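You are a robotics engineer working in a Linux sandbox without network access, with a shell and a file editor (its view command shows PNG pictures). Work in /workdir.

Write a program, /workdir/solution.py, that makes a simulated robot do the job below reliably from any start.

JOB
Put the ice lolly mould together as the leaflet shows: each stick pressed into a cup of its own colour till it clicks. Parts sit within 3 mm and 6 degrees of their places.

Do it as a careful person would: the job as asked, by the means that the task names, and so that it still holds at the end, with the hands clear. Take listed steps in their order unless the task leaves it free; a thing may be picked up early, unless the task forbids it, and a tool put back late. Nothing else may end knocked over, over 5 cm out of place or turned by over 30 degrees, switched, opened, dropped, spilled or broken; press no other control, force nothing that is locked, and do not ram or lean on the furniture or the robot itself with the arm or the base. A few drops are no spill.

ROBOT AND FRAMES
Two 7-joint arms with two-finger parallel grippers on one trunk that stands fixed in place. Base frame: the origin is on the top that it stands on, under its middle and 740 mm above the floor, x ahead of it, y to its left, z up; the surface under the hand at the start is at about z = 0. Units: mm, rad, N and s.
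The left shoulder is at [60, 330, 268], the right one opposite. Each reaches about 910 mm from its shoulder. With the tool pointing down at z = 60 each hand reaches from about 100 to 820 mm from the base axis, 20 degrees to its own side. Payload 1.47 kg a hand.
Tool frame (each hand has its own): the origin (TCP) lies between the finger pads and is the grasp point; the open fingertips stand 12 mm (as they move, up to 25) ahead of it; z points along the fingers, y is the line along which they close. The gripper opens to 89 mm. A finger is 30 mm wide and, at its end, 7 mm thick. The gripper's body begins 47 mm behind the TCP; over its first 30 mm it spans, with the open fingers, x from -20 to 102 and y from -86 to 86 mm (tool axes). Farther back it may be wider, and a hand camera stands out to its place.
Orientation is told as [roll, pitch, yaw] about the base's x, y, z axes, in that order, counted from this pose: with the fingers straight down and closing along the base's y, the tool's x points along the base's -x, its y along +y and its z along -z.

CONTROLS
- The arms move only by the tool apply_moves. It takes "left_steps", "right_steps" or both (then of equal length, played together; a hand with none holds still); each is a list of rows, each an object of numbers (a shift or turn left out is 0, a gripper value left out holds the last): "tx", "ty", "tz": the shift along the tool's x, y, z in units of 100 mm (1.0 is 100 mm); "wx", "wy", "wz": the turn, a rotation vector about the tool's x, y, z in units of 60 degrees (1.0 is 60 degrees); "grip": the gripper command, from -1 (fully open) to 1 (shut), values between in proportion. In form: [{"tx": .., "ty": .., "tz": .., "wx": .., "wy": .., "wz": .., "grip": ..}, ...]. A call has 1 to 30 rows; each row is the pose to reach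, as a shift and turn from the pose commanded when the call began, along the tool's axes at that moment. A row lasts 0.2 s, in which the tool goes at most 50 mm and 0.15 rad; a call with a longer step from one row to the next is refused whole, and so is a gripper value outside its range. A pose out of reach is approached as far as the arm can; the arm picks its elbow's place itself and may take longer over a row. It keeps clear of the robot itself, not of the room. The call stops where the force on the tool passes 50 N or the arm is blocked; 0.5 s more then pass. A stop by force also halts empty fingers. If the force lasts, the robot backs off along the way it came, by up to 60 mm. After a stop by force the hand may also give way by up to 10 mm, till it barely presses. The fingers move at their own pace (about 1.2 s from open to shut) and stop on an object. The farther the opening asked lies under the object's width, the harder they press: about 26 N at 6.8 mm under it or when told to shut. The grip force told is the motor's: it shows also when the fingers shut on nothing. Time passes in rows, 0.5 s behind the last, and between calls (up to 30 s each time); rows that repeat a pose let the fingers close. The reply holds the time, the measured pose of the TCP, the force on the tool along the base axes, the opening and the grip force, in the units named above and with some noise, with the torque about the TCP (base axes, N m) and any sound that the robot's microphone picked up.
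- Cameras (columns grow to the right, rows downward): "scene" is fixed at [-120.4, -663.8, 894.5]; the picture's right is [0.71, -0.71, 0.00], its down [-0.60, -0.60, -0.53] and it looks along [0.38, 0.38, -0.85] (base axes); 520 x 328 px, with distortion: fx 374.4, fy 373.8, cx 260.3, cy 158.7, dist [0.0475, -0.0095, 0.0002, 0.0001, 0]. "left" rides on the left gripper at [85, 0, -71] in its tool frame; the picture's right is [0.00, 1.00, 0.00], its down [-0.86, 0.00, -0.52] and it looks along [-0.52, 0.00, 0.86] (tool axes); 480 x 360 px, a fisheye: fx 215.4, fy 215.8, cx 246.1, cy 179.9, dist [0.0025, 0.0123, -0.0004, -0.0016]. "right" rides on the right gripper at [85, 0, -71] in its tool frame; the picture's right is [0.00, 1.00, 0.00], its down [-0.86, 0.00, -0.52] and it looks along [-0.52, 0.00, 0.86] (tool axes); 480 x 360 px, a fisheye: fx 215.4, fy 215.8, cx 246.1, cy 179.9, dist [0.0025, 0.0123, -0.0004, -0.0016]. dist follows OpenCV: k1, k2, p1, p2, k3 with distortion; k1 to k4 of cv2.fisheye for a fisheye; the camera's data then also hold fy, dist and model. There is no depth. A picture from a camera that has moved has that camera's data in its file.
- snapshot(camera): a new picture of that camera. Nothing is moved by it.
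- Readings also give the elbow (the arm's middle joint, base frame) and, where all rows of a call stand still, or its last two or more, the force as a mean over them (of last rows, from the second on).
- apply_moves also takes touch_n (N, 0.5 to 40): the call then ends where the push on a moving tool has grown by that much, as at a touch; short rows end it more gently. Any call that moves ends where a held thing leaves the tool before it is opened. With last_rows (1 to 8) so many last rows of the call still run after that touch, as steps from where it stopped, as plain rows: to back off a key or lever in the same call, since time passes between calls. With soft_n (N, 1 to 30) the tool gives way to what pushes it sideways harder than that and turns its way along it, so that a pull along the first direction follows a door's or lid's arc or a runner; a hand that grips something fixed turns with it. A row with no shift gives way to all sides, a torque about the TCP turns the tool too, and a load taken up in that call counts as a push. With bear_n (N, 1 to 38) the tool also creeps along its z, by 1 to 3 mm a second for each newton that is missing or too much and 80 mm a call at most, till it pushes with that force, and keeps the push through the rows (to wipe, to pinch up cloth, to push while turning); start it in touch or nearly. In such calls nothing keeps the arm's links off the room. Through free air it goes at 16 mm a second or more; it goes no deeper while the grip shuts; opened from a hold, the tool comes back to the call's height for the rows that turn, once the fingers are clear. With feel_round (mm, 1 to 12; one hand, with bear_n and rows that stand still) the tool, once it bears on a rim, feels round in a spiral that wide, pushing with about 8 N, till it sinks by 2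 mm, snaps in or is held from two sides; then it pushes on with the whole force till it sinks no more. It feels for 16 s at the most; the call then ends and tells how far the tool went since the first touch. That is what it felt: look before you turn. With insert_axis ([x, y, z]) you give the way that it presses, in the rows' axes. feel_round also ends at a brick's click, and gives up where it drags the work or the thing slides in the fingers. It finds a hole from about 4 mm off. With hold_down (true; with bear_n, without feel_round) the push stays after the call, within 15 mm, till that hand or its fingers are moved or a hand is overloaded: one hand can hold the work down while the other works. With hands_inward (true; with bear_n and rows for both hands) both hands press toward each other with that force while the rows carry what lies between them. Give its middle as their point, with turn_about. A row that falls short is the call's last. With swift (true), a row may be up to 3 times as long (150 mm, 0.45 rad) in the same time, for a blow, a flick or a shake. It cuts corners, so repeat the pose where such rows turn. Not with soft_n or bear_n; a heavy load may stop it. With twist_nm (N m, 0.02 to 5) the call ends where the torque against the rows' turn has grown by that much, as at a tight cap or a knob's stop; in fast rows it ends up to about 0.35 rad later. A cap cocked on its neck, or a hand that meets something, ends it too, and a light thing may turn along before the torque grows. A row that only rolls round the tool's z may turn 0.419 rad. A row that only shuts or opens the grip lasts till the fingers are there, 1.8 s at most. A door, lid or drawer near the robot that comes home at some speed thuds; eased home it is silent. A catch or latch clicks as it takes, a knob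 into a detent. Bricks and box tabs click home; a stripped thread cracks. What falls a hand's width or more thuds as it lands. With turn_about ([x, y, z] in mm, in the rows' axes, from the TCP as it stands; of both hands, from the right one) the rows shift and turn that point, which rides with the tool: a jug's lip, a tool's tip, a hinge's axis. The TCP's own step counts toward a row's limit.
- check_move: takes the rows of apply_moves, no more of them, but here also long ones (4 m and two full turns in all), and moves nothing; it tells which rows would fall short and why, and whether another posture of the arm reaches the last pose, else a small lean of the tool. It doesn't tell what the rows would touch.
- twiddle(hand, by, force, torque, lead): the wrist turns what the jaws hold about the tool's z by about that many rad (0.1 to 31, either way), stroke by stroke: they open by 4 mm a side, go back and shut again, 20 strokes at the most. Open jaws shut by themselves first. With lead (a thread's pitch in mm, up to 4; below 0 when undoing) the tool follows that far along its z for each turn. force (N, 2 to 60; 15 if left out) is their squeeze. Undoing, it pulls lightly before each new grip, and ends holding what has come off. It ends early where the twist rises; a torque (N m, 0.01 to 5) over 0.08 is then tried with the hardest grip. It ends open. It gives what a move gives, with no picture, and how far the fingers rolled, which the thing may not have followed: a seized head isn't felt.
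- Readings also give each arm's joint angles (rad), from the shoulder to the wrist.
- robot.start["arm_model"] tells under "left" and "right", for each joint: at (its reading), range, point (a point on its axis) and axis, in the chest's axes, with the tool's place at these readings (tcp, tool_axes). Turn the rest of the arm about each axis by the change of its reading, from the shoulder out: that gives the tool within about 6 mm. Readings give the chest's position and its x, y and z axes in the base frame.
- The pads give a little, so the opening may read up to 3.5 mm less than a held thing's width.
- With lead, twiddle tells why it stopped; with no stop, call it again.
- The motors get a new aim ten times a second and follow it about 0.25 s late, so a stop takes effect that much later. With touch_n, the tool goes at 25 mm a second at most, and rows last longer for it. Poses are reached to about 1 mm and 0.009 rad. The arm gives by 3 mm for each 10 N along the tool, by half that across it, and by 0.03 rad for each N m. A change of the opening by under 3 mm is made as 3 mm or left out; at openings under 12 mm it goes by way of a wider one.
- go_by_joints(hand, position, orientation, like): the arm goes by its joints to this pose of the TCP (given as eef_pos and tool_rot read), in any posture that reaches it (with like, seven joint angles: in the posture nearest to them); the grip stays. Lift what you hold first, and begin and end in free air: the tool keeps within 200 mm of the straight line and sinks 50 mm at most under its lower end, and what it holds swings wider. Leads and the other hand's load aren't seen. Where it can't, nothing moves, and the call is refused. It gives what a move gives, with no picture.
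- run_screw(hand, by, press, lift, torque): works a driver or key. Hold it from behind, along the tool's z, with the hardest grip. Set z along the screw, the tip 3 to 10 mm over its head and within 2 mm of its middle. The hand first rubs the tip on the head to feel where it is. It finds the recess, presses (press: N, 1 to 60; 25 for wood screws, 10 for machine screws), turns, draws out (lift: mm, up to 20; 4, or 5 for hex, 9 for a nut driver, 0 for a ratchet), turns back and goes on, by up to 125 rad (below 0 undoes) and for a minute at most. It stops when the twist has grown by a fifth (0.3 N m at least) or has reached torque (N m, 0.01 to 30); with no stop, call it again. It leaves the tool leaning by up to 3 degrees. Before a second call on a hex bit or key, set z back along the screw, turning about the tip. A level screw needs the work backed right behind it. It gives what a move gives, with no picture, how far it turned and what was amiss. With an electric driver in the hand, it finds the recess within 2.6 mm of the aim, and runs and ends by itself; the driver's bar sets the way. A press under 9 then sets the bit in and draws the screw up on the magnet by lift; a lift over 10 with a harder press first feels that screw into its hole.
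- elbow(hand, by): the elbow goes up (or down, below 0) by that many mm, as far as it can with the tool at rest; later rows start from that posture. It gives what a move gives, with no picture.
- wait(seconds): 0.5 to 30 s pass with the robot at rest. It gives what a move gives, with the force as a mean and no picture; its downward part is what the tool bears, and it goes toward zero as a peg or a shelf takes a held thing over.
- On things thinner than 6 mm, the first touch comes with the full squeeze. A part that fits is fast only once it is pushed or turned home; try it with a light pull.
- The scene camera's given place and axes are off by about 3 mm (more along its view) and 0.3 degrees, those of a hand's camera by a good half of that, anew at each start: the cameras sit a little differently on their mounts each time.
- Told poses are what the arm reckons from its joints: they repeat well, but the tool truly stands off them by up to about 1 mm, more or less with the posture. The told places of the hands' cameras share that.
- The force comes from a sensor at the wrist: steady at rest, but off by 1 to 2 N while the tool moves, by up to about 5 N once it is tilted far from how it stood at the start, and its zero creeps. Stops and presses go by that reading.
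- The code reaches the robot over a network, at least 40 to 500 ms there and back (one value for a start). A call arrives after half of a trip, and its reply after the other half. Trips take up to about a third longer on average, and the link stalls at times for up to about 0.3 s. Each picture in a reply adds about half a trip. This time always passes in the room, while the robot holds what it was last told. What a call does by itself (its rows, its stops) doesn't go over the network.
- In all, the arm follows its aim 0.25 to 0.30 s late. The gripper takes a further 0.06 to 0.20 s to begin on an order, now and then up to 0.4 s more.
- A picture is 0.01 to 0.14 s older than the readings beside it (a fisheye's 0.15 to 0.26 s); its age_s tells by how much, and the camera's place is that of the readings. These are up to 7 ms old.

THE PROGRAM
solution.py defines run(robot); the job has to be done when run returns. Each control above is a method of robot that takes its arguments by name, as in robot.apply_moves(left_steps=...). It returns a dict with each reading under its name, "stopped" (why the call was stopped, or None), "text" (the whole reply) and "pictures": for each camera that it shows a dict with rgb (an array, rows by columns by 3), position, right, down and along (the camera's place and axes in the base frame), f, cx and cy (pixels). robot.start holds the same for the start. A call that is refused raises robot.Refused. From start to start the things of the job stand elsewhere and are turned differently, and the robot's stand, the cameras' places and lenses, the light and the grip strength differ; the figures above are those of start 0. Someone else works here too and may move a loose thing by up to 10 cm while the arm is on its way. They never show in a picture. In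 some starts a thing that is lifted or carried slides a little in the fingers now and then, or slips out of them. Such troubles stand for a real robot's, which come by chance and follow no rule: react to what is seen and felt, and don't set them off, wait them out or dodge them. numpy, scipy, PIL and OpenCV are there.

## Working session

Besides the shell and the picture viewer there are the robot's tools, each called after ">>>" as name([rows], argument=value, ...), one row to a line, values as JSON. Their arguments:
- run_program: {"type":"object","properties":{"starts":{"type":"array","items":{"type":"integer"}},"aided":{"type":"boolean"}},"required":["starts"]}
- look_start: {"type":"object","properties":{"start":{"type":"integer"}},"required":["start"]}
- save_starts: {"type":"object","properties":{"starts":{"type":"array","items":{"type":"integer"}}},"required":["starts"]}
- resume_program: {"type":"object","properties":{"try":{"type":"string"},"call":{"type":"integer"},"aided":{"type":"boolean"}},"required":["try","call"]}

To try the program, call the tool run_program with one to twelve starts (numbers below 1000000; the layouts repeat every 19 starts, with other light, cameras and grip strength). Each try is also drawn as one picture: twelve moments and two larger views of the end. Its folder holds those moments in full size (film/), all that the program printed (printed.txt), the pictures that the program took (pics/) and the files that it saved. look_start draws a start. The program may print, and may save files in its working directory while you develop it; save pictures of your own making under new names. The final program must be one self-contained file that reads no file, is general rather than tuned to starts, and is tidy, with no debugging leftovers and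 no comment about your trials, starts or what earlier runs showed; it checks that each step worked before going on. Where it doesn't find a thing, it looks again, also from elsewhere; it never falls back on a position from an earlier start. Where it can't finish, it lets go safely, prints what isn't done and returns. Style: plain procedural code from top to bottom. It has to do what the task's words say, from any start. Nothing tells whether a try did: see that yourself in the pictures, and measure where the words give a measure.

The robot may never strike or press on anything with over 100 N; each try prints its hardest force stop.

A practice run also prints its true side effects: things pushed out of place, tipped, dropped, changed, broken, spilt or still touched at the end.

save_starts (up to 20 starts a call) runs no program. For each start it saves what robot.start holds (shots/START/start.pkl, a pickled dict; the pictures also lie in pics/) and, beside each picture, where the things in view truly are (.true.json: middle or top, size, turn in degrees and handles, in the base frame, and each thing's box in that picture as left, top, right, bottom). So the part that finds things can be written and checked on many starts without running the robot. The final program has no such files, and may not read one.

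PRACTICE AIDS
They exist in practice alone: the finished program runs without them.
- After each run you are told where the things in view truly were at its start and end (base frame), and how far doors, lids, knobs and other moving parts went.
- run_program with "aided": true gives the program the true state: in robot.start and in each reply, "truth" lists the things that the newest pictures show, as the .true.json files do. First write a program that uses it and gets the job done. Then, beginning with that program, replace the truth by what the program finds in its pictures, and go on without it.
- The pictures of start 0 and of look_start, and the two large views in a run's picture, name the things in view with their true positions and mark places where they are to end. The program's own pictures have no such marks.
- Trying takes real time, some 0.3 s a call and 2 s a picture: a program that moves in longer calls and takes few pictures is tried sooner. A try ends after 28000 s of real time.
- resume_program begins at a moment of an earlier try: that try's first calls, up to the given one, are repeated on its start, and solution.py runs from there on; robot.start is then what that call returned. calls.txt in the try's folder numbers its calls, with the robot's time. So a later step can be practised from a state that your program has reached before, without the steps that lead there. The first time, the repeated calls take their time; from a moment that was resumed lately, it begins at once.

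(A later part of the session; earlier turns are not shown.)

>>> run_program(starts=[200,201,202,203,204,205,206,207,208,209,210,211])

```text
start 200: the program ran to its end; ended at 813 s after 452 calls; force stops 0; side effects: none; picture: runs/044_start200/film.png
truly, at the start (base frame, mm): lolly rack middle [267.0, -161.0, 30.0], turned 179.0 degrees; purple lolly cup middle [222.0, 54.0, 46.0], turned -99.0 degrees; orange lolly cup middle [312.0, 113.0, 46.0], turned -99.0 degrees; green lolly cup middle [385.0, 156.0, 38.0], turned -14.0 degrees; green lolly cup middle [362.0, 32.0, 38.0], turned -134.0 degrees; orange lolly cup middle [233.0, 126.0, 46.0], turned -99.0 degrees; purple lolly cup middle [323.0, 184.0, 46.0], turned -99.0 degrees; purple lolly stick middle [307.0, -355.0, 55.0], turned -90.0 degrees; orange lolly stick middle [227.0, -283.0, 55.0], turned -90.0 degrees; green lolly stick middle [258.0, -449.0, 26.0], turned 127.0 degrees; green lolly stick middle [307.0, -283.0, 55.0], turned -90.0 degrees; orange lolly stick middle [361.0, -484.0, 18.0], turned 82.0 degrees; purple lolly stick middle [227.0, -355.0, 55.0], turned -90.0 degrees; lolly mould leaflet middle [521.0, -158.0, 133.0], turned -94.0 degrees; lolly stick board middle [267.0, -355.0, 28.0], turned -90.0 degrees; lolly cup board middle [273.0, 119.0, 4.0], turned -99.0 degrees
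truly, at the end (base frame, mm): lolly rack middle [265.0, -164.0, 30.0], turned 179.0 degrees; purple lolly cup middle [328.0, -133.0, 46.0], turned 179.0 degrees; orange lolly cup middle [266.0, -132.0, 46.0], turned -1.0 degrees; green lolly cup middle [327.0, -198.0, 46.0], turned -1.0 degrees; green lolly cup middle [204.0, -130.0, 46.0], turned -2.0 degrees; orange lolly cup middle [264.0, -196.0, 46.0], turned -1.0 degrees; purple lolly cup middle [203.0, -195.0, 46.0], turned 179.0 degrees; purple lolly stick middle [328.0, -133.0, 75.0], turned 179.0 degrees; orange lolly stick middle [266.0, -132.0, 76.0], turned 179.0 degrees; green lolly stick middle [328.0, -197.0, 76.0], turned 178.0 degrees; green lolly stick middle [205.0, -130.0, 76.0], turned -1.0 degrees; orange lolly stick middle [265.0, -196.0, 75.0], turned 179.0 degrees; purple lolly stick middle [203.0, -195.0, 76.0], turned -2.0 degrees; blue school t-shirt middle [500.0, 324.0, 32.0], its own corners (two of the hem, then the upper outer ends) [[421.0, 320.0, 1.0], [493.0, 328.0, 1.0], [549.0, 226.0, 1.0], [445.0, 401.0, 1.0]], the middle of its top edge [584.0, 302.0, 5.0], 20% lying open; lolly stick board middle [255.0, -355.0, 28.0], turned -94.0 degrees; lolly cup board middle [273.0, 119.0, 4.0], turned -99.0 degrees
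truly, parts that move: dial turns from 0 (shut) to 355 (open) degrees: 0 at the start, 0 to 0 on the way, 0 at the end
The mould is put together.

start 201: the program ran to its end; ended at 666 s after 414 calls; force stops 0; side effects: none; picture: runs/044_start201/film.png
truly, at the start (base frame, mm): lolly rack middle [251.0, -216.0, 30.0], turned -81.0 degrees; purple lolly cup middle [242.0, -27.0, 46.0], turned -90.0 degrees; orange lolly cup middle [385.0, 31.0, 38.0], turned 147.0 degrees; green lolly cup middle [284.0, 51.0, 46.0], turned -78.0 degrees; green lolly cup middle [300.0, -58.0, 46.0], turned -68.0 degrees; orange lolly cup middle [382.0, -58.0, 38.0], turned -113.0 degrees; purple lolly cup middle [322.0, 117.0, 46.0], turned -90.0 degrees; purple lolly stick middle [322.0, -455.0, 55.0], turned -90.0 degrees; orange lolly stick middle [242.0, -383.0, 55.0], turned -90.0 degrees; green lolly stick middle [228.0, -597.0, 18.0], turned -113.0 degrees; green lolly stick middle [322.0, -383.0, 55.0], turned -90.0 degrees; orange lolly stick middle [291.0, -550.0, 26.0], turned -131.0 degrees; purple lolly stick middle [242.0, -455.0, 55.0], turned -90.0 degrees; lolly cup board middle [282.0, 45.0, 4.0], turned -90.0 degrees; lolly mould leaflet middle [558.0, -146.0, 133.0], turned -86.0 degrees
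truly, at the end (base frame, mm): lolly rack middle [253.0, -211.0, 30.0], turned -82.0 degrees; purple lolly cup middle [214.0, -154.0, 46.0], turned -82.0 degrees; orange lolly cup middle [222.0, -216.0, 46.0], turned -82.0 degrees; green lolly cup middle [277.0, -146.0, 46.0], turned -82.0 degrees; green lolly cup middle [231.0, -277.0, 46.0], turned 98.0 degrees; orange lolly cup middle [285.0, -207.0, 46.0], turned -82.0 degrees; purple lolly cup middle [294.0, -268.0, 46.0], turned -82.0 degrees; purple lolly stick middle [294.0, -268.0, 76.0], turned -83.0 degrees; orange lolly stick middle [285.0, -207.0, 76.0], turned -82.0 degrees; green lolly stick middle [231.0, -278.0, 75.0], turned -82.0 degrees; green lolly stick middle [277.0, -146.0, 76.0], turned -82.0 degrees; orange lolly stick middle [222.0, -216.0, 75.0], turned 98.0 degrees; purple lolly stick middle [214.0, -154.0, 76.0], turned -82.0 degrees; lolly stick board middle [282.0, -455.0, 28.0], turned -90.0 degrees; blue school t-shirt middle [500.0, 224.0, 32.0], its own corners (two of the hem, then the upper outer ends) [[421.0, 219.0, 1.0], [493.0, 228.0, 1.0], [549.0, 126.0, 1.0], [445.0, 301.0, 1.0]], the middle of its top edge [584.0, 202.0, 5.0], 20% lying open
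The mould is put together.

start 202: the program ran to its end; ended at 872 s after 463 calls; force stops 0; side effects: none; picture: runs/044_start202/film.png
truly, at the start (base frame, mm): lolly rack middle [267.0, -258.0, 30.0], turned 173.0 degrees; purple lolly cup middle [147.0, -19.0, 14.0], turned -108.0 degrees; orange lolly cup middle [312.0, 31.0, 46.0], turned -85.0 degrees; green lolly cup middle [227.0, 96.0, 46.0], turned -85.0 degrees; green lolly cup middle [376.0, -33.0, 38.0], turned 142.0 degrees; orange lolly cup middle [232.0, 25.0, 46.0], turned -85.0 degrees; purple lolly cup middle [279.0, -55.0, 46.0], turned 144.0 degrees; purple lolly stick middle [340.0, -455.0, 54.0], turned 77.0 degrees; orange lolly stick middle [242.0, -383.0, 55.0], turned -90.0 degrees; green lolly stick middle [192.0, -534.0, 22.0], turned -31.0 degrees; green lolly stick middle [322.0, -383.0, 55.0], turned -90.0 degrees; orange lolly stick middle [362.0, -560.0, 18.0], turned 108.0 degrees; purple lolly stick middle [242.0, -455.0, 55.0], turned -90.0 degrees; lolly cup board middle [272.0, 28.0, 4.0], turned -85.0 degrees; lolly mould leaflet middle [542.0, -218.0, 133.0], turned -85.0 degrees; lolly stick board middle [282.0, -455.0, 28.0], turned -90.0 degrees
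truly, at the end (base frame, mm): lolly rack middle [267.0, -254.0, 30.0], turned 173.0 degrees; purple lolly cup middle [201.0, -278.0, 46.0], turned -7.0 degrees; orange lolly cup middle [271.0, -222.0, 46.0], turned -7.0 degrees; green lolly cup middle [324.0, -294.0, 46.0], turned 173.0 degrees; green lolly cup middle [209.0, -214.0, 46.0], turned 173.0 degrees; orange lolly cup middle [263.0, -286.0, 46.0], turned 173.0 degrees; purple lolly cup middle [332.0, -229.0, 46.0], turned 173.0 degrees; purple lolly stick middle [333.0, -229.0, 76.0], turned 173.0 degrees; orange lolly stick middle [271.0, -222.0, 76.0], turned -7.0 degrees; green lolly stick middle [323.0, -294.0, 75.0], turned -7.0 degrees; green lolly stick middle [210.0, -214.0, 76.0], turned -7.0 degrees; orange lolly stick middle [263.0, -286.0, 76.0], turned 173.0 degrees; purple lolly stick middle [201.0, -278.0, 76.0], turned 173.0 degrees; lolly stick board middle [280.0, -455.0, 28.0], turned -90.0 degrees; blue school t-shirt middle [500.0, 224.0, 32.0], its own corners (two of the hem, then the upper outer ends) [[421.0, 219.0, 1.0], [493.0, 228.0, 1.0], [549.0, 126.0, 1.0], [445.0, 301.0, 1.0]], the middle of its top edge [584.0, 202.0, 5.0], 20% lying open
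truly, parts that move: dial turns from 0 (shut) to 355 (open) degrees: 0 at the start, 0 to 0 on the way, 0 at the end
The mould is put together.

start 203: the program ran to its end; ended at 804 s after 454 calls; force stops 0; side effects: none; picture: runs/044_start203/film.png
truly, at the start (base frame, mm): lolly rack middle [282.0, -205.0, 30.0], turned -90.0 degrees; purple lolly cup middle [241.0, -57.0, 46.0], turned 51.0 degrees; orange lolly cup middle [408.0, 32.0, 14.0], turned 119.0 degrees; green lolly cup middle [274.0, 115.0, 46.0], turned -69.0 degrees; green lolly cup middle [336.0, -24.0, 46.0], turned -86.0 degrees; orange lolly cup middle [235.0, 38.0, 46.0], turned 44.0 degrees; purple lolly cup middle [326.0, 120.0, 46.0], turned -86.0 degrees; purple lolly stick middle [322.0, -455.0, 55.0], turned -90.0 degrees; orange lolly stick middle [242.0, -383.0, 55.0], turned -90.0 degrees; green lolly stick middle [202.0, -595.0, 18.0], turned -113.0 degrees; green lolly stick middle [299.0, -347.0, 17.0], turned 180.0 degrees; orange lolly stick middle [281.0, -528.0, 26.0], turned 3.0 degrees; purple lolly stick middle [242.0, -455.0, 55.0], turned -90.0 degrees; lolly cup board middle [292.0, 45.0, 4.0], turned -86.0 degrees; lolly mould leaflet middle [555.0, -188.0, 133.0], turned -88.0 degrees
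truly, at the end (base frame, mm): lolly rack middle [287.0, -198.0, 30.0], turned -92.0 degrees; purple lolly cup middle [317.0, -260.0, 46.0], turned 88.0 degrees; orange lolly cup middle [255.0, -197.0, 46.0], turned 88.0 degrees; green lolly cup middle [253.0, -259.0, 46.0], turned -92.0 degrees; green lolly cup middle [321.0, -138.0, 46.0], turned -92.0 degrees; orange lolly cup middle [319.0, -199.0, 46.0], turned 88.0 degrees; purple lolly cup middle [257.0, -135.0, 46.0], turned -93.0 degrees; purple lolly stick middle [317.0, -261.0, 75.0], turned -92.0 degrees; orange lolly stick middle [319.0, -199.0, 76.0], turned 88.0 degrees; green lolly stick middle [321.0, -138.0, 76.0], turned 87.0 degrees; green lolly stick middle [253.0, -259.0, 76.0], turned 88.0 degrees; orange lolly stick middle [255.0, -198.0, 76.0], turned -92.0 degrees; purple lolly stick middle [257.0, -134.0, 76.0], turned -93.0 degrees; lolly stick board middle [282.0, -455.0, 28.0], turned -90.0 degrees; blue school t-shirt middle [500.0, 224.0, 32.0], its own corners (two of the hem, then the upper outer ends) [[421.0, 219.0, 1.0], [493.0, 228.0, 1.0], [549.0, 126.0, 1.0], [445.0, 301.0, 1.0]], the middle of its top edge [584.0, 202.0, 5.0], 20% lying open
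The mould is put together.

start 204: the program ran to its end; ended at 754 s after 457 calls; force stops 0; side effects: none; picture: runs/044_start204/film.png
truly, at the start (base frame, mm): lolly rack middle [247.0, -213.0, 30.0], turned 41.0 degrees; purple lolly cup middle [385.0, 52.0, 38.0], turned 48.0 degrees; orange lolly cup middle [210.0, -19.0, 46.0], turned 87.0 degrees; green lolly cup middle [265.0, -33.0, 46.0], turned 73.0 degrees; green lolly cup middle [354.0, -53.0, 46.0], turned 69.0 degrees; orange lolly cup middle [230.0, 49.0, 46.0], turned -10.0 degrees; purple lolly cup middle [261.0, 115.0, 46.0], turned -167.0 degrees; purple lolly stick middle [321.0, -464.0, 55.0], turned -94.0 degrees; orange lolly stick middle [246.0, -387.0, 55.0], turned -94.0 degrees; green lolly stick middle [237.0, -530.0, 55.0], turned -94.0 degrees; green lolly stick middle [326.0, -392.0, 55.0], turned -94.0 degrees; orange lolly stick middle [274.0, -577.0, 18.0], turned -3.0 degrees; purple lolly stick middle [241.0, -458.0, 55.0], turned -94.0 degrees; lolly cup board middle [282.0, 45.0, 4.0], turned -90.0 degrees; lolly mould leaflet middle [500.0, -262.0, 133.0], turned -89.0 degrees
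truly, at the end (base frame, mm): lolly rack middle [247.0, -212.0, 30.0], turned 41.0 degrees; purple lolly cup middle [221.0, -277.0, 46.0], turned -139.0 degrees; orange lolly cup middle [226.0, -188.0, 46.0], turned -140.0 degrees; green lolly cup middle [179.0, -229.0, 46.0], turned 41.0 degrees; green lolly cup middle [314.0, -196.0, 46.0], turned -139.0 degrees; orange lolly cup middle [268.0, -236.0, 46.0], turned 41.0 degrees; purple lolly cup middle [273.0, -148.0, 46.0], turned 41.0 degrees; purple lolly stick middle [221.0, -277.0, 76.0], turned 41.0 degrees; orange lolly stick middle [269.0, -236.0, 76.0], turned -139.0 degrees; green lolly stick middle [179.0, -228.0, 76.0], turned 40.0 degrees; green lolly stick middle [315.0, -195.0, 76.0], turned 41.0 degrees; orange lolly stick middle [226.0, -188.0, 75.0], turned -140.0 degrees; purple lolly stick middle [273.0, -148.0, 76.0], turned -139.0 degrees; lolly stick board middle [283.0, -461.0, 28.0], turned -94.0 degrees; blue school t-shirt middle [500.0, 224.0, 32.0], its own corners (two of the hem, then the upper outer ends) [[421.0, 219.0, 1.0], [493.0, 228.0, 1.0], [549.0, 126.0, 1.0], [445.0, 301.0, 1.0]], the middle of its top edge [584.0, 202.0, 5.0], 20% lying open
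truly, parts that move: dial turns from 0 (shut) to 355 (open) degrees: 0 at the start, 0 to 0 on the way, 0 at the end
The mould is put together.

start 205: the program ran to its end; ended at 882 s after 486 calls; force stops 0; side effects: none; picture: runs/044_start205/film.png
truly, at the start (base frame, mm): lolly rack middle [287.0, -219.0, 30.0], turned 22.0 degrees; purple lolly cup middle [224.0, -64.0, 46.0], turned 167.0 degrees; orange lolly cup middle [353.0, 51.0, 46.0], turned 71.0 degrees; green lolly cup middle [242.0, 117.0, 46.0], turned -90.0 degrees; green lolly cup middle [397.0, -9.0, 14.0], turned 135.0 degrees; orange lolly cup middle [259.0, 13.0, 46.0], turned -40.0 degrees; purple lolly cup middle [322.0, 117.0, 46.0], turned -90.0 degrees; purple lolly stick middle [322.0, -455.0, 55.0], turned -90.0 degrees; orange lolly stick middle [242.0, -383.0, 55.0], turned -90.0 degrees; green lolly stick middle [270.0, -556.0, 26.0], turned 114.0 degrees; green lolly stick middle [286.0, -389.0, 26.0], turned -18.0 degrees; orange lolly stick middle [322.0, -527.0, 55.0], turned -90.0 degrees; purple lolly stick middle [242.0, -455.0, 55.0], turned -90.0 degrees; lolly mould leaflet middle [539.0, -246.0, 133.0], turned -85.0 degrees; blue school t-shirt middle [500.0, 224.0, 32.0], its own corners (two of the hem, then the upper outer ends) [[421.0, 220.0, 1.0], [493.0, 228.0, 1.0], [549.0, 126.0, 1.0], [445.0, 301.0, 1.0]], the middle of its top edge [584.0, 202.0, 5.0], 20% lying open; lolly cup board middle [282.0, 45.0, 4.0], turned -90.0 degrees
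truly, at the end (base frame, mm): lolly rack middle [282.0, -221.0, 30.0], turned 23.0 degrees; purple lolly cup middle [328.0, -167.0, 46.0], turned -157.0 degrees; orange lolly cup middle [270.0, -192.0, 46.0], turned -157.0 degrees; green lolly cup middle [352.0, -227.0, 46.0], turned -157.0 degrees; green lolly cup middle [213.0, -215.0, 46.0], turned 23.0 degrees; orange lolly cup middle [295.0, -250.0, 46.0], turned 23.0 degrees; purple lolly cup middle [237.0, -275.0, 46.0], turned -157.0 degrees; purple lolly stick middle [238.0, -274.0, 76.0], turned 23.0 degrees; orange lolly stick middle [270.0, -192.0, 76.0], turned 23.0 degrees; green lolly stick middle [352.0, -227.0, 76.0], turned 23.0 degrees; green lolly stick middle [214.0, -215.0, 75.0], turned 23.0 degrees; orange lolly stick middle [295.0, -250.0, 76.0], turned 23.0 degrees; purple lolly stick middle [328.0, -167.0, 75.0], turned 22.0 degrees; lolly stick board middle [282.0, -455.0, 28.0], turned -90.0 degrees; blue school t-shirt middle [500.0, 224.0, 32.0], its own corners (two of the hem, then the upper outer ends) [[421.0, 220.0, 1.0], [493.0, 228.0, 1.0], [549.0, 126.0, 1.0], [445.0, 301.0, 1.0]], the middle of its top edge [584.0, 202.0, 5.0], 20% lying open
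The mould is put together.

start 206: the program ran to its end; ended at 1435 s after 851 calls; force stops 0; side effects: none; picture: runs/044_start206/film.png
truly, at the start (base frame, mm): lolly rack middle [269.0, -226.0, 30.0], turned 167.0 degrees; purple lolly cup middle [185.0, -17.0, 46.0], turned -96.0 degrees; orange lolly cup middle [366.0, 49.0, 14.0], turned 109.0 degrees; green lolly cup middle [321.0, -54.0, 38.0], turned -112.0 degrees; green lolly cup middle [249.0, 1.0, 46.0], turned -63.0 degrees; orange lolly cup middle [166.0, 55.0, 46.0], turned 89.0 degrees; purple lolly cup middle [313.0, 107.0, 46.0], turned -104.0 degrees; purple lolly stick middle [230.0, -448.0, 27.0], turned -94.0 degrees; orange lolly stick middle [189.0, -386.0, 55.0], turned -91.0 degrees; green lolly stick middle [121.0, -518.0, 18.0], turned 159.0 degrees; green lolly stick middle [269.0, -388.0, 55.0], turned -91.0 degrees; orange lolly stick middle [297.0, -547.0, 26.0], turned 137.0 degrees; purple lolly stick middle [187.0, -458.0, 55.0], turned -87.0 degrees; lolly mould leaflet middle [499.0, -245.0, 133.0], turned -90.0 degrees; dial middle [750.0, -240.0, 208.0], turned to 0.0 degrees (shut 0.0, open 355.0); kitchen timer middle [750.0, -240.0, 177.0], turned 0.0 degrees
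truly, at the end (base frame, mm): lolly rack middle [269.0, -224.0, 30.0], turned 167.0 degrees; purple lolly cup middle [337.0, -207.0, 46.0], turned -13.0 degrees; orange lolly cup middle [262.0, -255.0, 46.0], turned 167.0 degrees; green lolly cup middle [217.0, -178.0, 46.0], turned 166.0 degrees; green lolly cup middle [321.0, -270.0, 46.0], turned -13.0 degrees; orange lolly cup middle [277.0, -193.0, 46.0], turned 166.0 degrees; purple lolly cup middle [202.0, -240.0, 46.0], turned 166.0 degrees; purple lolly stick middle [202.0, -240.0, 76.0], turned -14.0 degrees; orange lolly stick middle [277.0, -193.0, 76.0], turned -13.0 degrees; green lolly stick middle [322.0, -270.0, 75.0], turned -13.0 degrees; green lolly stick middle [217.0, -178.0, 76.0], turned 167.0 degrees; orange lolly stick middle [262.0, -255.0, 76.0], turned -13.0 degrees; purple lolly stick middle [337.0, -207.0, 76.0], turned 167.0 degrees; lolly stick board middle [227.0, -459.0, 28.0], turned -91.0 degrees; blue school t-shirt middle [450.0, 224.0, 32.0], its own corners (two of the hem, then the upper outer ends) [[371.0, 220.0, 1.0], [443.0, 228.0, 1.0], [499.0, 126.0, 1.0], [395.0, 301.0, 1.0]], the middle of its top edge [534.0, 202.0, 5.0], 20% lying open
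truly, parts that move: dial turns from 0 (shut) to 355 (open) degrees: 0 at the start, 0 to 0 on the way, 0 at the end
The mould is put together.

start 207: the program ran to its end; ended at 962 s after 512 calls; force stops 0; side effects: none; picture: runs/044_start207/film.png
truly, at the start (base frame, mm): lolly rack middle [298.0, -196.0, 30.0], turned 102.0 degrees; purple lolly cup middle [209.0, -27.0, 46.0], turned 47.0 degrees; orange lolly cup middle [384.0, 35.0, 38.0], turned -143.0 degrees; green lolly cup middle [242.0, 117.0, 46.0], turned -90.0 degrees; green lolly cup middle [407.0, -44.0, 23.0], turned -2.0 degrees; orange lolly cup middle [242.0, 45.0, 46.0], turned -90.0 degrees; purple lolly cup middle [322.0, 117.0, 46.0], turned -90.0 degrees; purple lolly stick middle [295.0, -486.0, 26.0], turned 150.0 degrees; orange lolly stick middle [260.0, -376.0, 55.0], turned -95.0 degrees; green lolly stick middle [202.0, -577.0, 18.0], turned -165.0 degrees; green lolly stick middle [340.0, -383.0, 55.0], turned -95.0 degrees; orange lolly stick middle [309.0, -577.0, 23.0], turned -78.0 degrees; purple lolly stick middle [119.0, -497.0, 26.0], turned -133.0 degrees; lolly mould leaflet middle [555.0, -265.0, 133.0], turned -90.0 degrees; lolly cup board middle [282.0, 45.0, 4.0], turned -90.0 degrees; blue school t-shirt middle [500.0, 224.0, 32.0], its own corners (two of the hem, then the upper outer ends) [[421.0, 219.0, 1.0], [493.0, 228.0, 1.0], [549.0, 126.0, 1.0], [445.0, 301.0, 1.0]], the middle of its top edge [584.0, 202.0, 5.0], 20% lying open
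truly, at the end (base frame, mm): lolly rack middle [298.0, -191.0, 30.0], turned 102.0 degrees; purple lolly cup middle [341.0, -245.0, 46.0], turned 102.0 degrees; orange lolly cup middle [329.0, -185.0, 46.0], turned 102.0 degrees; green lolly cup middle [316.0, -125.0, 46.0], turned 102.0 degrees; green lolly cup middle [279.0, -259.0, 46.0], turned -79.0 degrees; orange lolly cup middle [267.0, -198.0, 46.0], turned -78.0 degrees; purple lolly cup middle [254.0, -137.0, 46.0], turned -78.0 degrees; purple lolly stick middle [254.0, -138.0, 75.0], turned -78.0 degrees; orange lolly stick middle [329.0, -185.0, 76.0], turned 102.0 degrees; green lolly stick middle [279.0, -259.0, 75.0], turned 102.0 degrees; green lolly stick middle [316.0, -125.0, 76.0], turned -78.0 degrees; orange lolly stick middle [267.0, -198.0, 76.0], turned 102.0 degrees; purple lolly stick middle [341.0, -246.0, 76.0], turned 101.0 degrees; lolly stick board middle [294.0, -451.0, 28.0], turned -95.0 degrees; blue school t-shirt middle [500.0, 224.0, 32.0], its own corners (two of the hem, then the upper outer ends) [[421.0, 219.0, 1.0], [493.0, 228.0, 1.0], [549.0, 126.0, 1.0], [445.0, 301.0, 1.0]], the middle of its top edge [584.0, 202.0, 5.0], 20% lying open
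The mould is put together.

start 208: the program ran to its end; ended at 783 s after 420 calls; force stops 0; side effects: none; picture: runs/044_start208/film.png
truly, at the start (base frame, mm): lolly rack middle [329.0, -197.0, 30.0], turned -93.0 degrees; purple lolly cup middle [220.0, -60.0, 46.0], turned -75.0 degrees; orange lolly cup middle [377.0, -27.0, 38.0], turned -112.0 degrees; green lolly cup middle [242.0, 117.0, 46.0], turned -90.0 degrees; green lolly cup middle [306.0, 51.0, 46.0], turned -81.0 degrees; orange lolly cup middle [223.0, 37.0, 46.0], turned 147.0 degrees; purple lolly cup middle [322.0, 117.0, 46.0], turned -90.0 degrees; purple lolly stick middle [267.0, -491.0, 27.0], turned -81.0 degrees; orange lolly stick middle [282.0, -334.0, 23.0], turned -87.0 degrees; green lolly stick middle [195.0, -555.0, 26.0], turned -120.0 degrees; green lolly stick middle [314.0, -387.0, 55.0], turned -92.0 degrees; orange lolly stick middle [288.0, -564.0, 26.0], turned -93.0 degrees; purple lolly stick middle [231.0, -456.0, 55.0], turned -94.0 degrees; lolly mould leaflet middle [523.0, -207.0, 133.0], turned -90.0 degrees; blue school t-shirt middle [500.0, 224.0, 32.0], its own corners (two of the hem, then the upper outer ends) [[421.0, 219.0, 1.0], [493.0, 228.0, 1.0], [549.0, 126.0, 1.0], [445.0, 301.0, 1.0]], the middle of its top edge [584.0, 202.0, 5.0], 20% lying open; lolly cup board middle [282.0, 45.0, 4.0], turned -90.0 degrees
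truly, at the end (base frame, mm): lolly rack middle [328.0, -194.0, 30.0], turned -93.0 degrees; purple lolly cup middle [357.0, -258.0, 46.0], turned -93.0 degrees; orange lolly cup middle [360.0, -196.0, 46.0], turned -93.0 degrees; green lolly cup middle [293.0, -254.0, 46.0], turned -93.0 degrees; green lolly cup middle [364.0, -134.0, 46.0], turned -93.0 degrees; orange lolly cup middle [296.0, -192.0, 46.0], turned 87.0 degrees; purple lolly cup middle [300.0, -131.0, 46.0], turned -93.0 degrees; purple lolly stick middle [300.0, -132.0, 77.0], turned -93.0 degrees; orange lolly stick middle [360.0, -196.0, 76.0], turned -93.0 degrees; green lolly stick middle [293.0, -255.0, 75.0], turned 87.0 degrees; green lolly stick middle [364.0, -133.0, 76.0], turned -93.0 degrees; orange lolly stick middle [296.0, -191.0, 76.0], turned 87.0 degrees; purple lolly stick middle [357.0, -258.0, 76.0], turned -93.0 degrees; lolly stick board middle [271.0, -458.0, 28.0], turned -92.0 degrees; blue school t-shirt middle [500.0, 224.0, 32.0], its own corners (two of the hem, then the upper outer ends) [[421.0, 219.0, 1.0], [493.0, 228.0, 1.0], [549.0, 126.0, 1.0], [445.0, 301.0, 1.0]], the middle of its top edge [584.0, 202.0, 5.0], 20% lying open
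The mould is put together.

start 209: the program ran to its end; ended at 804 s after 442 calls; force stops 0; side effects: none; picture: runs/044_start209/film.png
truly, at the start (base frame, mm): lolly rack middle [268.0, -145.0, 30.0], turned -84.0 degrees; purple lolly cup middle [248.0, 40.0, 46.0], turned -91.0 degrees; orange lolly cup middle [434.0, 135.0, 14.0], turned 88.0 degrees; green lolly cup middle [316.0, 132.0, 46.0], turned -175.0 degrees; green lolly cup middle [314.0, 13.0, 46.0], turned 46.0 degrees; orange lolly cup middle [250.0, 112.0, 46.0], turned -91.0 degrees; purple lolly cup middle [386.0, 32.0, 38.0], turned 146.0 degrees; purple lolly stick middle [322.0, -405.0, 55.0], turned -90.0 degrees; orange lolly stick middle [242.0, -333.0, 55.0], turned -90.0 degrees; green lolly stick middle [274.0, -526.0, 18.0], turned 6.0 degrees; green lolly stick middle [322.0, -333.0, 55.0], turned -90.0 degrees; orange lolly stick middle [378.0, -508.0, 16.0], turned -56.0 degrees; purple lolly stick middle [93.0, -506.0, 18.0], turned 33.0 degrees; lolly mould leaflet middle [533.0, -167.0, 133.0], turned -91.0 degrees; lolly stick board middle [282.0, -405.0, 28.0], turned -90.0 degrees; dial middle [800.0, -190.0, 208.0], turned to 0.0 degrees (shut 0.0, open 355.0)
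truly, at the end (base frame, mm): lolly rack middle [268.0, -144.0, 30.0], turned -85.0 degrees; purple lolly cup middle [231.0, -86.0, 46.0], turned -86.0 degrees; orange lolly cup middle [237.0, -148.0, 46.0], turned 95.0 degrees; green lolly cup middle [242.0, -209.0, 46.0], turned 95.0 degrees; green lolly cup middle [294.0, -80.0, 46.0], turned 95.0 degrees; orange lolly cup middle [301.0, -141.0, 46.0], turned 95.0 degrees; purple lolly cup middle [305.0, -204.0, 46.0], turned 95.0 degrees; purple lolly stick middle [305.0, -204.0, 76.0], turned -85.0 degrees; orange lolly stick middle [301.0, -141.0, 76.0], turned -85.0 degrees; green lolly stick middle [242.0, -210.0, 75.0], turned 95.0 degrees; green lolly stick middle [294.0, -80.0, 76.0], turned -85.0 degrees; orange lolly stick middle [237.0, -148.0, 75.0], turned 95.0 degrees; purple lolly stick middle [231.0, -86.0, 76.0], turned -86.0 degrees; lolly stick board middle [282.0, -405.0, 28.0], turned -90.0 degrees; blue school t-shirt middle [500.0, 274.0, 32.0], its own corners (two of the hem, then the upper outer ends) [[421.0, 270.0, 1.0], [493.0, 278.0, 1.0], [549.0, 176.0, 1.0], [445.0, 351.0, 1.0]], the middle of its top edge [584.0, 252.0, 5.0], 20% lying open
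truly, parts that move: dial turns from 0 (shut) to 355 (open) degrees: 0 at the start, 0 to 0 on the way, 0 at the end
The mould is put together.

start 210: the program ran to its end; ended at 980 s after 454 calls; force stops 0; side effects: none; picture: runs/044_start210/film.png
truly, at the start (base frame, mm): lolly rack middle [266.0, -192.0, 30.0], turned -18.0 degrees; purple lolly cup middle [240.0, -1.0, 46.0], turned -66.0 degrees; orange lolly cup middle [318.0, 40.0, 46.0], turned -93.0 degrees; green lolly cup middle [233.0, 66.0, 46.0], turned -5.0 degrees; green lolly cup middle [313.0, -32.0, 46.0], turned -93.0 degrees; orange lolly cup middle [386.0, -44.0, 38.0], turned -40.0 degrees; purple lolly cup middle [322.0, 112.0, 46.0], turned -93.0 degrees; purple lolly stick middle [328.0, -459.0, 55.0], turned -95.0 degrees; orange lolly stick middle [255.0, -380.0, 55.0], turned -95.0 degrees; green lolly stick middle [242.0, -524.0, 55.0], turned -95.0 degrees; green lolly stick middle [334.0, -387.0, 55.0], turned -95.0 degrees; orange lolly stick middle [376.0, -553.0, 18.0], turned 111.0 degrees; purple lolly stick middle [249.0, -452.0, 55.0], turned -95.0 degrees; lolly mould leaflet middle [539.0, -153.0, 133.0], turned -92.0 degrees; lolly stick board middle [288.0, -455.0, 28.0], turned -95.0 degrees; lolly cup board middle [278.0, 43.0, 4.0], turned -93.0 degrees
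truly, at the end (base frame, mm): lolly rack middle [268.0, -186.0, 30.0], turned -18.0 degrees; purple lolly cup middle [338.0, -175.0, 46.0], turned -18.0 degrees; orange lolly cup middle [258.0, -217.0, 46.0], turned 162.0 degrees; green lolly cup middle [219.0, -137.0, 46.0], turned -18.0 degrees; green lolly cup middle [318.0, -235.0, 46.0], turned -18.0 degrees; orange lolly cup middle [278.0, -155.0, 46.0], turned -18.0 degrees; purple lolly cup middle [200.0, -197.0, 46.0], turned 162.0 degrees; purple lolly stick middle [338.0, -175.0, 76.0], turned -18.0 degrees; orange lolly stick middle [279.0, -155.0, 76.0], turned 162.0 degrees; green lolly stick middle [318.0, -235.0, 75.0], turned -18.0 degrees; green lolly stick middle [219.0, -137.0, 76.0], turned -18.0 degrees; orange lolly stick middle [258.0, -217.0, 76.0], turned -18.0 degrees; purple lolly stick middle [201.0, -197.0, 76.0], turned 162.0 degrees; lolly stick board middle [288.0, -455.0, 28.0], turned -95.0 degrees; blue school t-shirt middle [500.0, 224.0, 32.0], its own corners (two of the hem, then the upper outer ends) [[421.0, 219.0, 1.0], [493.0, 228.0, 1.0], [549.0, 126.0, 1.0], [445.0, 301.0, 1.0]], the middle of its top edge [584.0, 202.0, 5.0], 20% lying open
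The mould is put together.

start 211: the program ran to its end; ended at 1019 s after 546 calls; force stops 0; side effects: none; picture: runs/044_start211/film.png
truly, at the start (base frame, mm): lolly rack middle [292.0, -184.0, 30.0], turned 9.0 degrees; purple lolly cup middle [218.0, -24.0, 46.0], turned -10.0 degrees; orange lolly cup middle [401.0, 80.0, 14.0], turned 99.0 degrees; green lolly cup middle [256.0, 112.0, 46.0], turned 28.0 degrees; green lolly cup middle [337.0, -13.0, 46.0], turned 77.0 degrees; orange lolly cup middle [242.0, 45.0, 46.0], turned -90.0 degrees; purple lolly cup middle [351.0, 118.0, 46.0], turned 73.0 degrees; purple lolly stick middle [341.0, -442.0, 54.0], turned -179.0 degrees; orange lolly stick middle [185.0, -436.0, 18.0], turned -93.0 degrees; green lolly stick middle [177.0, -509.0, 18.0], turned 164.0 degrees; green lolly stick middle [374.0, -372.0, 22.0], turned 3.0 degrees; orange lolly stick middle [282.0, -542.0, 26.0], turned 153.0 degrees; purple lolly stick middle [242.0, -455.0, 55.0], turned -90.0 degrees; lolly cup board middle [282.0, 45.0, 4.0], turned -90.0 degrees; lolly mould leaflet middle [546.0, -163.0, 133.0], turned -88.0 degrees; lolly stick board middle [282.0, -455.0, 28.0], turned -90.0 degrees
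truly, at the end (base frame, mm): lolly rack middle [290.0, -184.0, 30.0], turned 8.0 degrees; purple lolly cup middle [347.0, -143.0, 46.0], turned 8.0 degrees; orange lolly cup middle [285.0, -153.0, 46.0], turned 8.0 degrees; green lolly cup middle [223.0, -162.0, 46.0], turned -172.0 degrees; green lolly cup middle [356.0, -207.0, 46.0], turned 8.0 degrees; orange lolly cup middle [294.0, -216.0, 46.0], turned 8.0 degrees; purple lolly cup middle [234.0, -224.0, 46.0], turned 8.0 degrees; purple lolly stick middle [234.0, -224.0, 76.0], turned -171.0 degrees; orange lolly stick middle [294.0, -216.0, 76.0], turned -172.0 degrees; green lolly stick middle [356.0, -207.0, 76.0], turned -172.0 degrees; green lolly stick middle [224.0, -161.0, 76.0], turned -172.0 degrees; orange lolly stick middle [285.0, -153.0, 75.0], turned -172.0 degrees; purple lolly stick middle [347.0, -143.0, 76.0], turned 8.0 degrees; lolly stick board middle [282.0, -452.0, 28.0], turned -89.0 degrees; blue school t-shirt middle [500.0, 224.0, 32.0], its own corners (two of the hem, then the upper outer ends) [[421.0, 219.0, 1.0], [493.0, 228.0, 1.0], [549.0, 126.0, 1.0], [445.0, 301.0, 1.0]], the middle of its top edge [584.0, 202.0, 5.0], 20% lying open
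truly, parts that move: dial turns from 0 (shut) to 355 (open) degrees: 0 at the start, 0 to 0 on the way, 0 at the end
The mould is put together.
```

View /workdir/runs/044_start206/film.png

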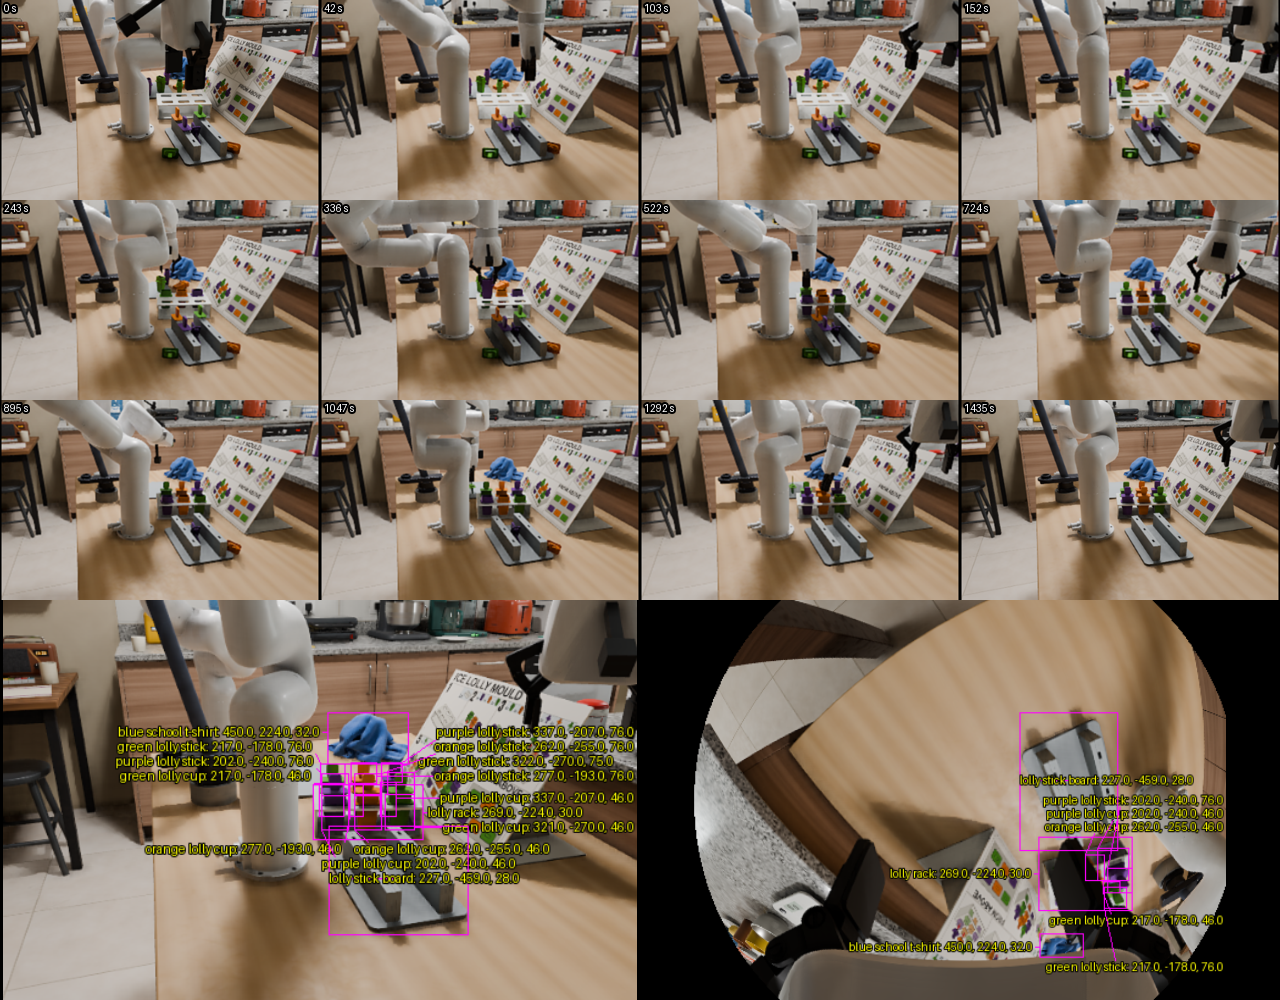

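```bash
cd /workdir && for d in runs/044_*; do echo $d pics $(ls $d/pics/*.png | wc -l) $(awk '{print $4}' $d/calls.txt | sort | uniq -c | tr '\n' ' ' | tr -s ' '); done; ls runs/044_start206 runs/044_start206/pics | head -30; grep -n wait runs/044_*/calls.txt
```

```text
runs/044_start200 pics 98 239 apply_moves 110 check_move 7 go_by_joints 95 snapshot 1 wait
runs/044_start201 pics 85 223 apply_moves 99 check_move 3 go_by_joints 82 snapshot
runs/044_start202 pics 89 242 apply_moves 118 check_move 9 go_by_joints 86 snapshot
runs/044_start203 pics 96 246 apply_moves 108 check_move 7 go_by_joints 93 snapshot
runs/044_start204 pics 92 240 apply_moves 115 check_move 6 go_by_joints 89 snapshot
runs/044_start205 pics 99 260 apply_moves 122 check_move 8 go_by_joints 96 snapshot
runs/044_start206 pics 151 417 apply_moves 245 check_move 23 go_by_joints 148 snapshot 1 wait
runs/044_start207 pics 107 277 apply_moves 124 check_move 7 go_by_joints 104 snapshot
runs/044_start208 pics 89 229 apply_moves 100 check_move 5 go_by_joints 86 snapshot
runs/044_start209 pics 93 246 apply_moves 101 check_move 5 go_by_joints 90 snapshot
runs/044_start210 pics 98 243 apply_moves 108 check_move 7 go_by_joints 95 snapshot 1 wait
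runs/044_start211 pics 107 284 apply_moves 147 check_move 11 go_by_joints 104 snapshot
runs/044_start206:
calls.txt
film
film.png
pics
printed.txt
solution.py

runs/044_start206/pics:
000_left.json
000_left.png
000_right.json
000_right.png
000_scene.json
000_scene.png
006_left.json
006_left.png
009_left.json
009_left.png
012_left.json
012_left.png
020_right.json
020_right.png
024_right.json
024_right.png
027_right.json
027_right.png
035_right.json
035_right.png
039_right.json
runs/044_start200/calls.txt:361:361 632.8 s wait
runs/044_start206/calls.txt:425:425 735.2 s wait
runs/044_start210/calls.txt:71:71 147.6 s wait
```

```bash
cd /workdir && cat > dev/around.py <<'E'
import sys,glob,cv2,json,numpy as np
rows=[]
for spec in sys.argv[1:]:
    run,call,before,after=spec.split(':'); call,before,after=int(call),int(before),int(after)
    fs=sorted(glob.glob(f'runs/{run}/pics/*.png'),key=lambda f:int(f.split('/')[-1].split('_')[0]))
    n=[int(f.split('/')[-1].split('_')[0]) for f in fs]
    i=int(np.searchsorted(n,call))
    for f in fs[max(0,i-before):i+after]:
        im=cv2.resize(cv2.imread(f),(320,240)); cv2.putText(im,run[-3:]+' '+f.split('/')[-1][:-4],(5,20),0,.6,(0,0,255),2); rows.append(im)
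while len(rows)%5: rows.append(np.zeros_like(rows[0]))
cv2.imwrite('v/m.png',np.vstack([np.hstack(rows[i:i+5]) for i in range(0,len(rows),5)]))
E
python dev/around.py 044_start200:361:2:3 044_start210:71:2:3 044_start206:425:3:7; sed -n 415,430p runs/044_start206/calls.txt | tr '\n' ';'
```

```text
415 713.8 s check_move;416 715.7 s apply_moves;417 715.8 s snapshot;418 719.2 s check_move;419 724.1 s apply_moves;420 726.2 s apply_moves;421 726.4 s snapshot;422 730.4 s apply_moves;423 732.4 s apply_moves;424 733.5 s apply_moves;425 735.2 s wait;426 735.4 s check_move;427 737.5 s apply_moves;428 742.9 s go_by_joints;429 743.1 s check_move;430 748.0 s apply_moves;
```

View /workdir/v/m.png

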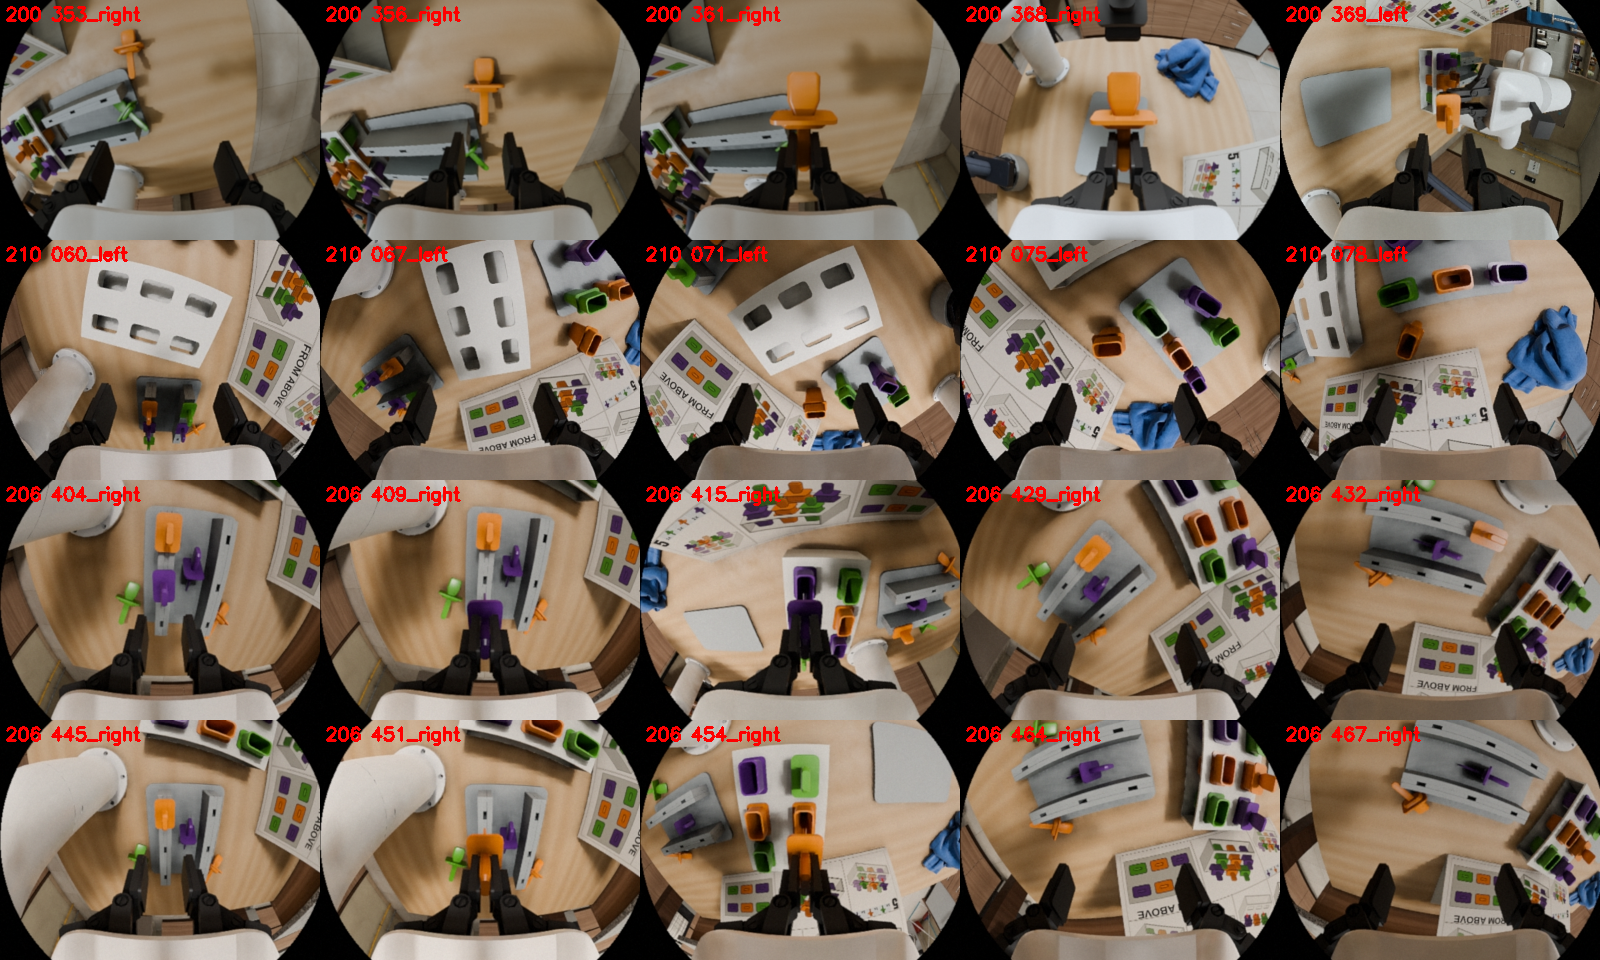

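```bash
cd /workdir && cat > dev/around.py <<'E'
import sys,glob,cv2,json,numpy as np
rows=[]
for spec in sys.argv[1:]:
    run,call,before,after=spec.split(':'); call,before,after=int(call),int(before),int(after)
    fs=sorted(glob.glob(f'runs/{run}/pics/*.png'),key=lambda f:int(f.split('/')[-1].split('_')[0]))[3:]
    S=[l.split() for l in open(f'runs/{run}/calls.txt') if 'snapshot' in l]
    i=int(np.searchsorted([int(s[0]) for s in S],call))
    for f,s in list(zip(fs,S))[max(0,i-before):i+after]:
        im=cv2.resize(cv2.imread(f),(320,240)); cv2.putText(im,f"{run[-3:]} c{s[0]} {s[1]}s {f.split('_')[-1][0]}",(5,20),0,.6,(0,0,255),2); rows.append(im)
while len(rows)%5: rows.append(np.zeros_like(rows[0]))
cv2.imwrite('v/m.png',np.vstack([np.hstack(rows[i:i+5]) for i in range(0,len(rows),5)]))
E
python dev/around.py 044_start200:361:2:8 044_start210:71:2:8 044_start206:425:2:8
```

```text
(no output)
```

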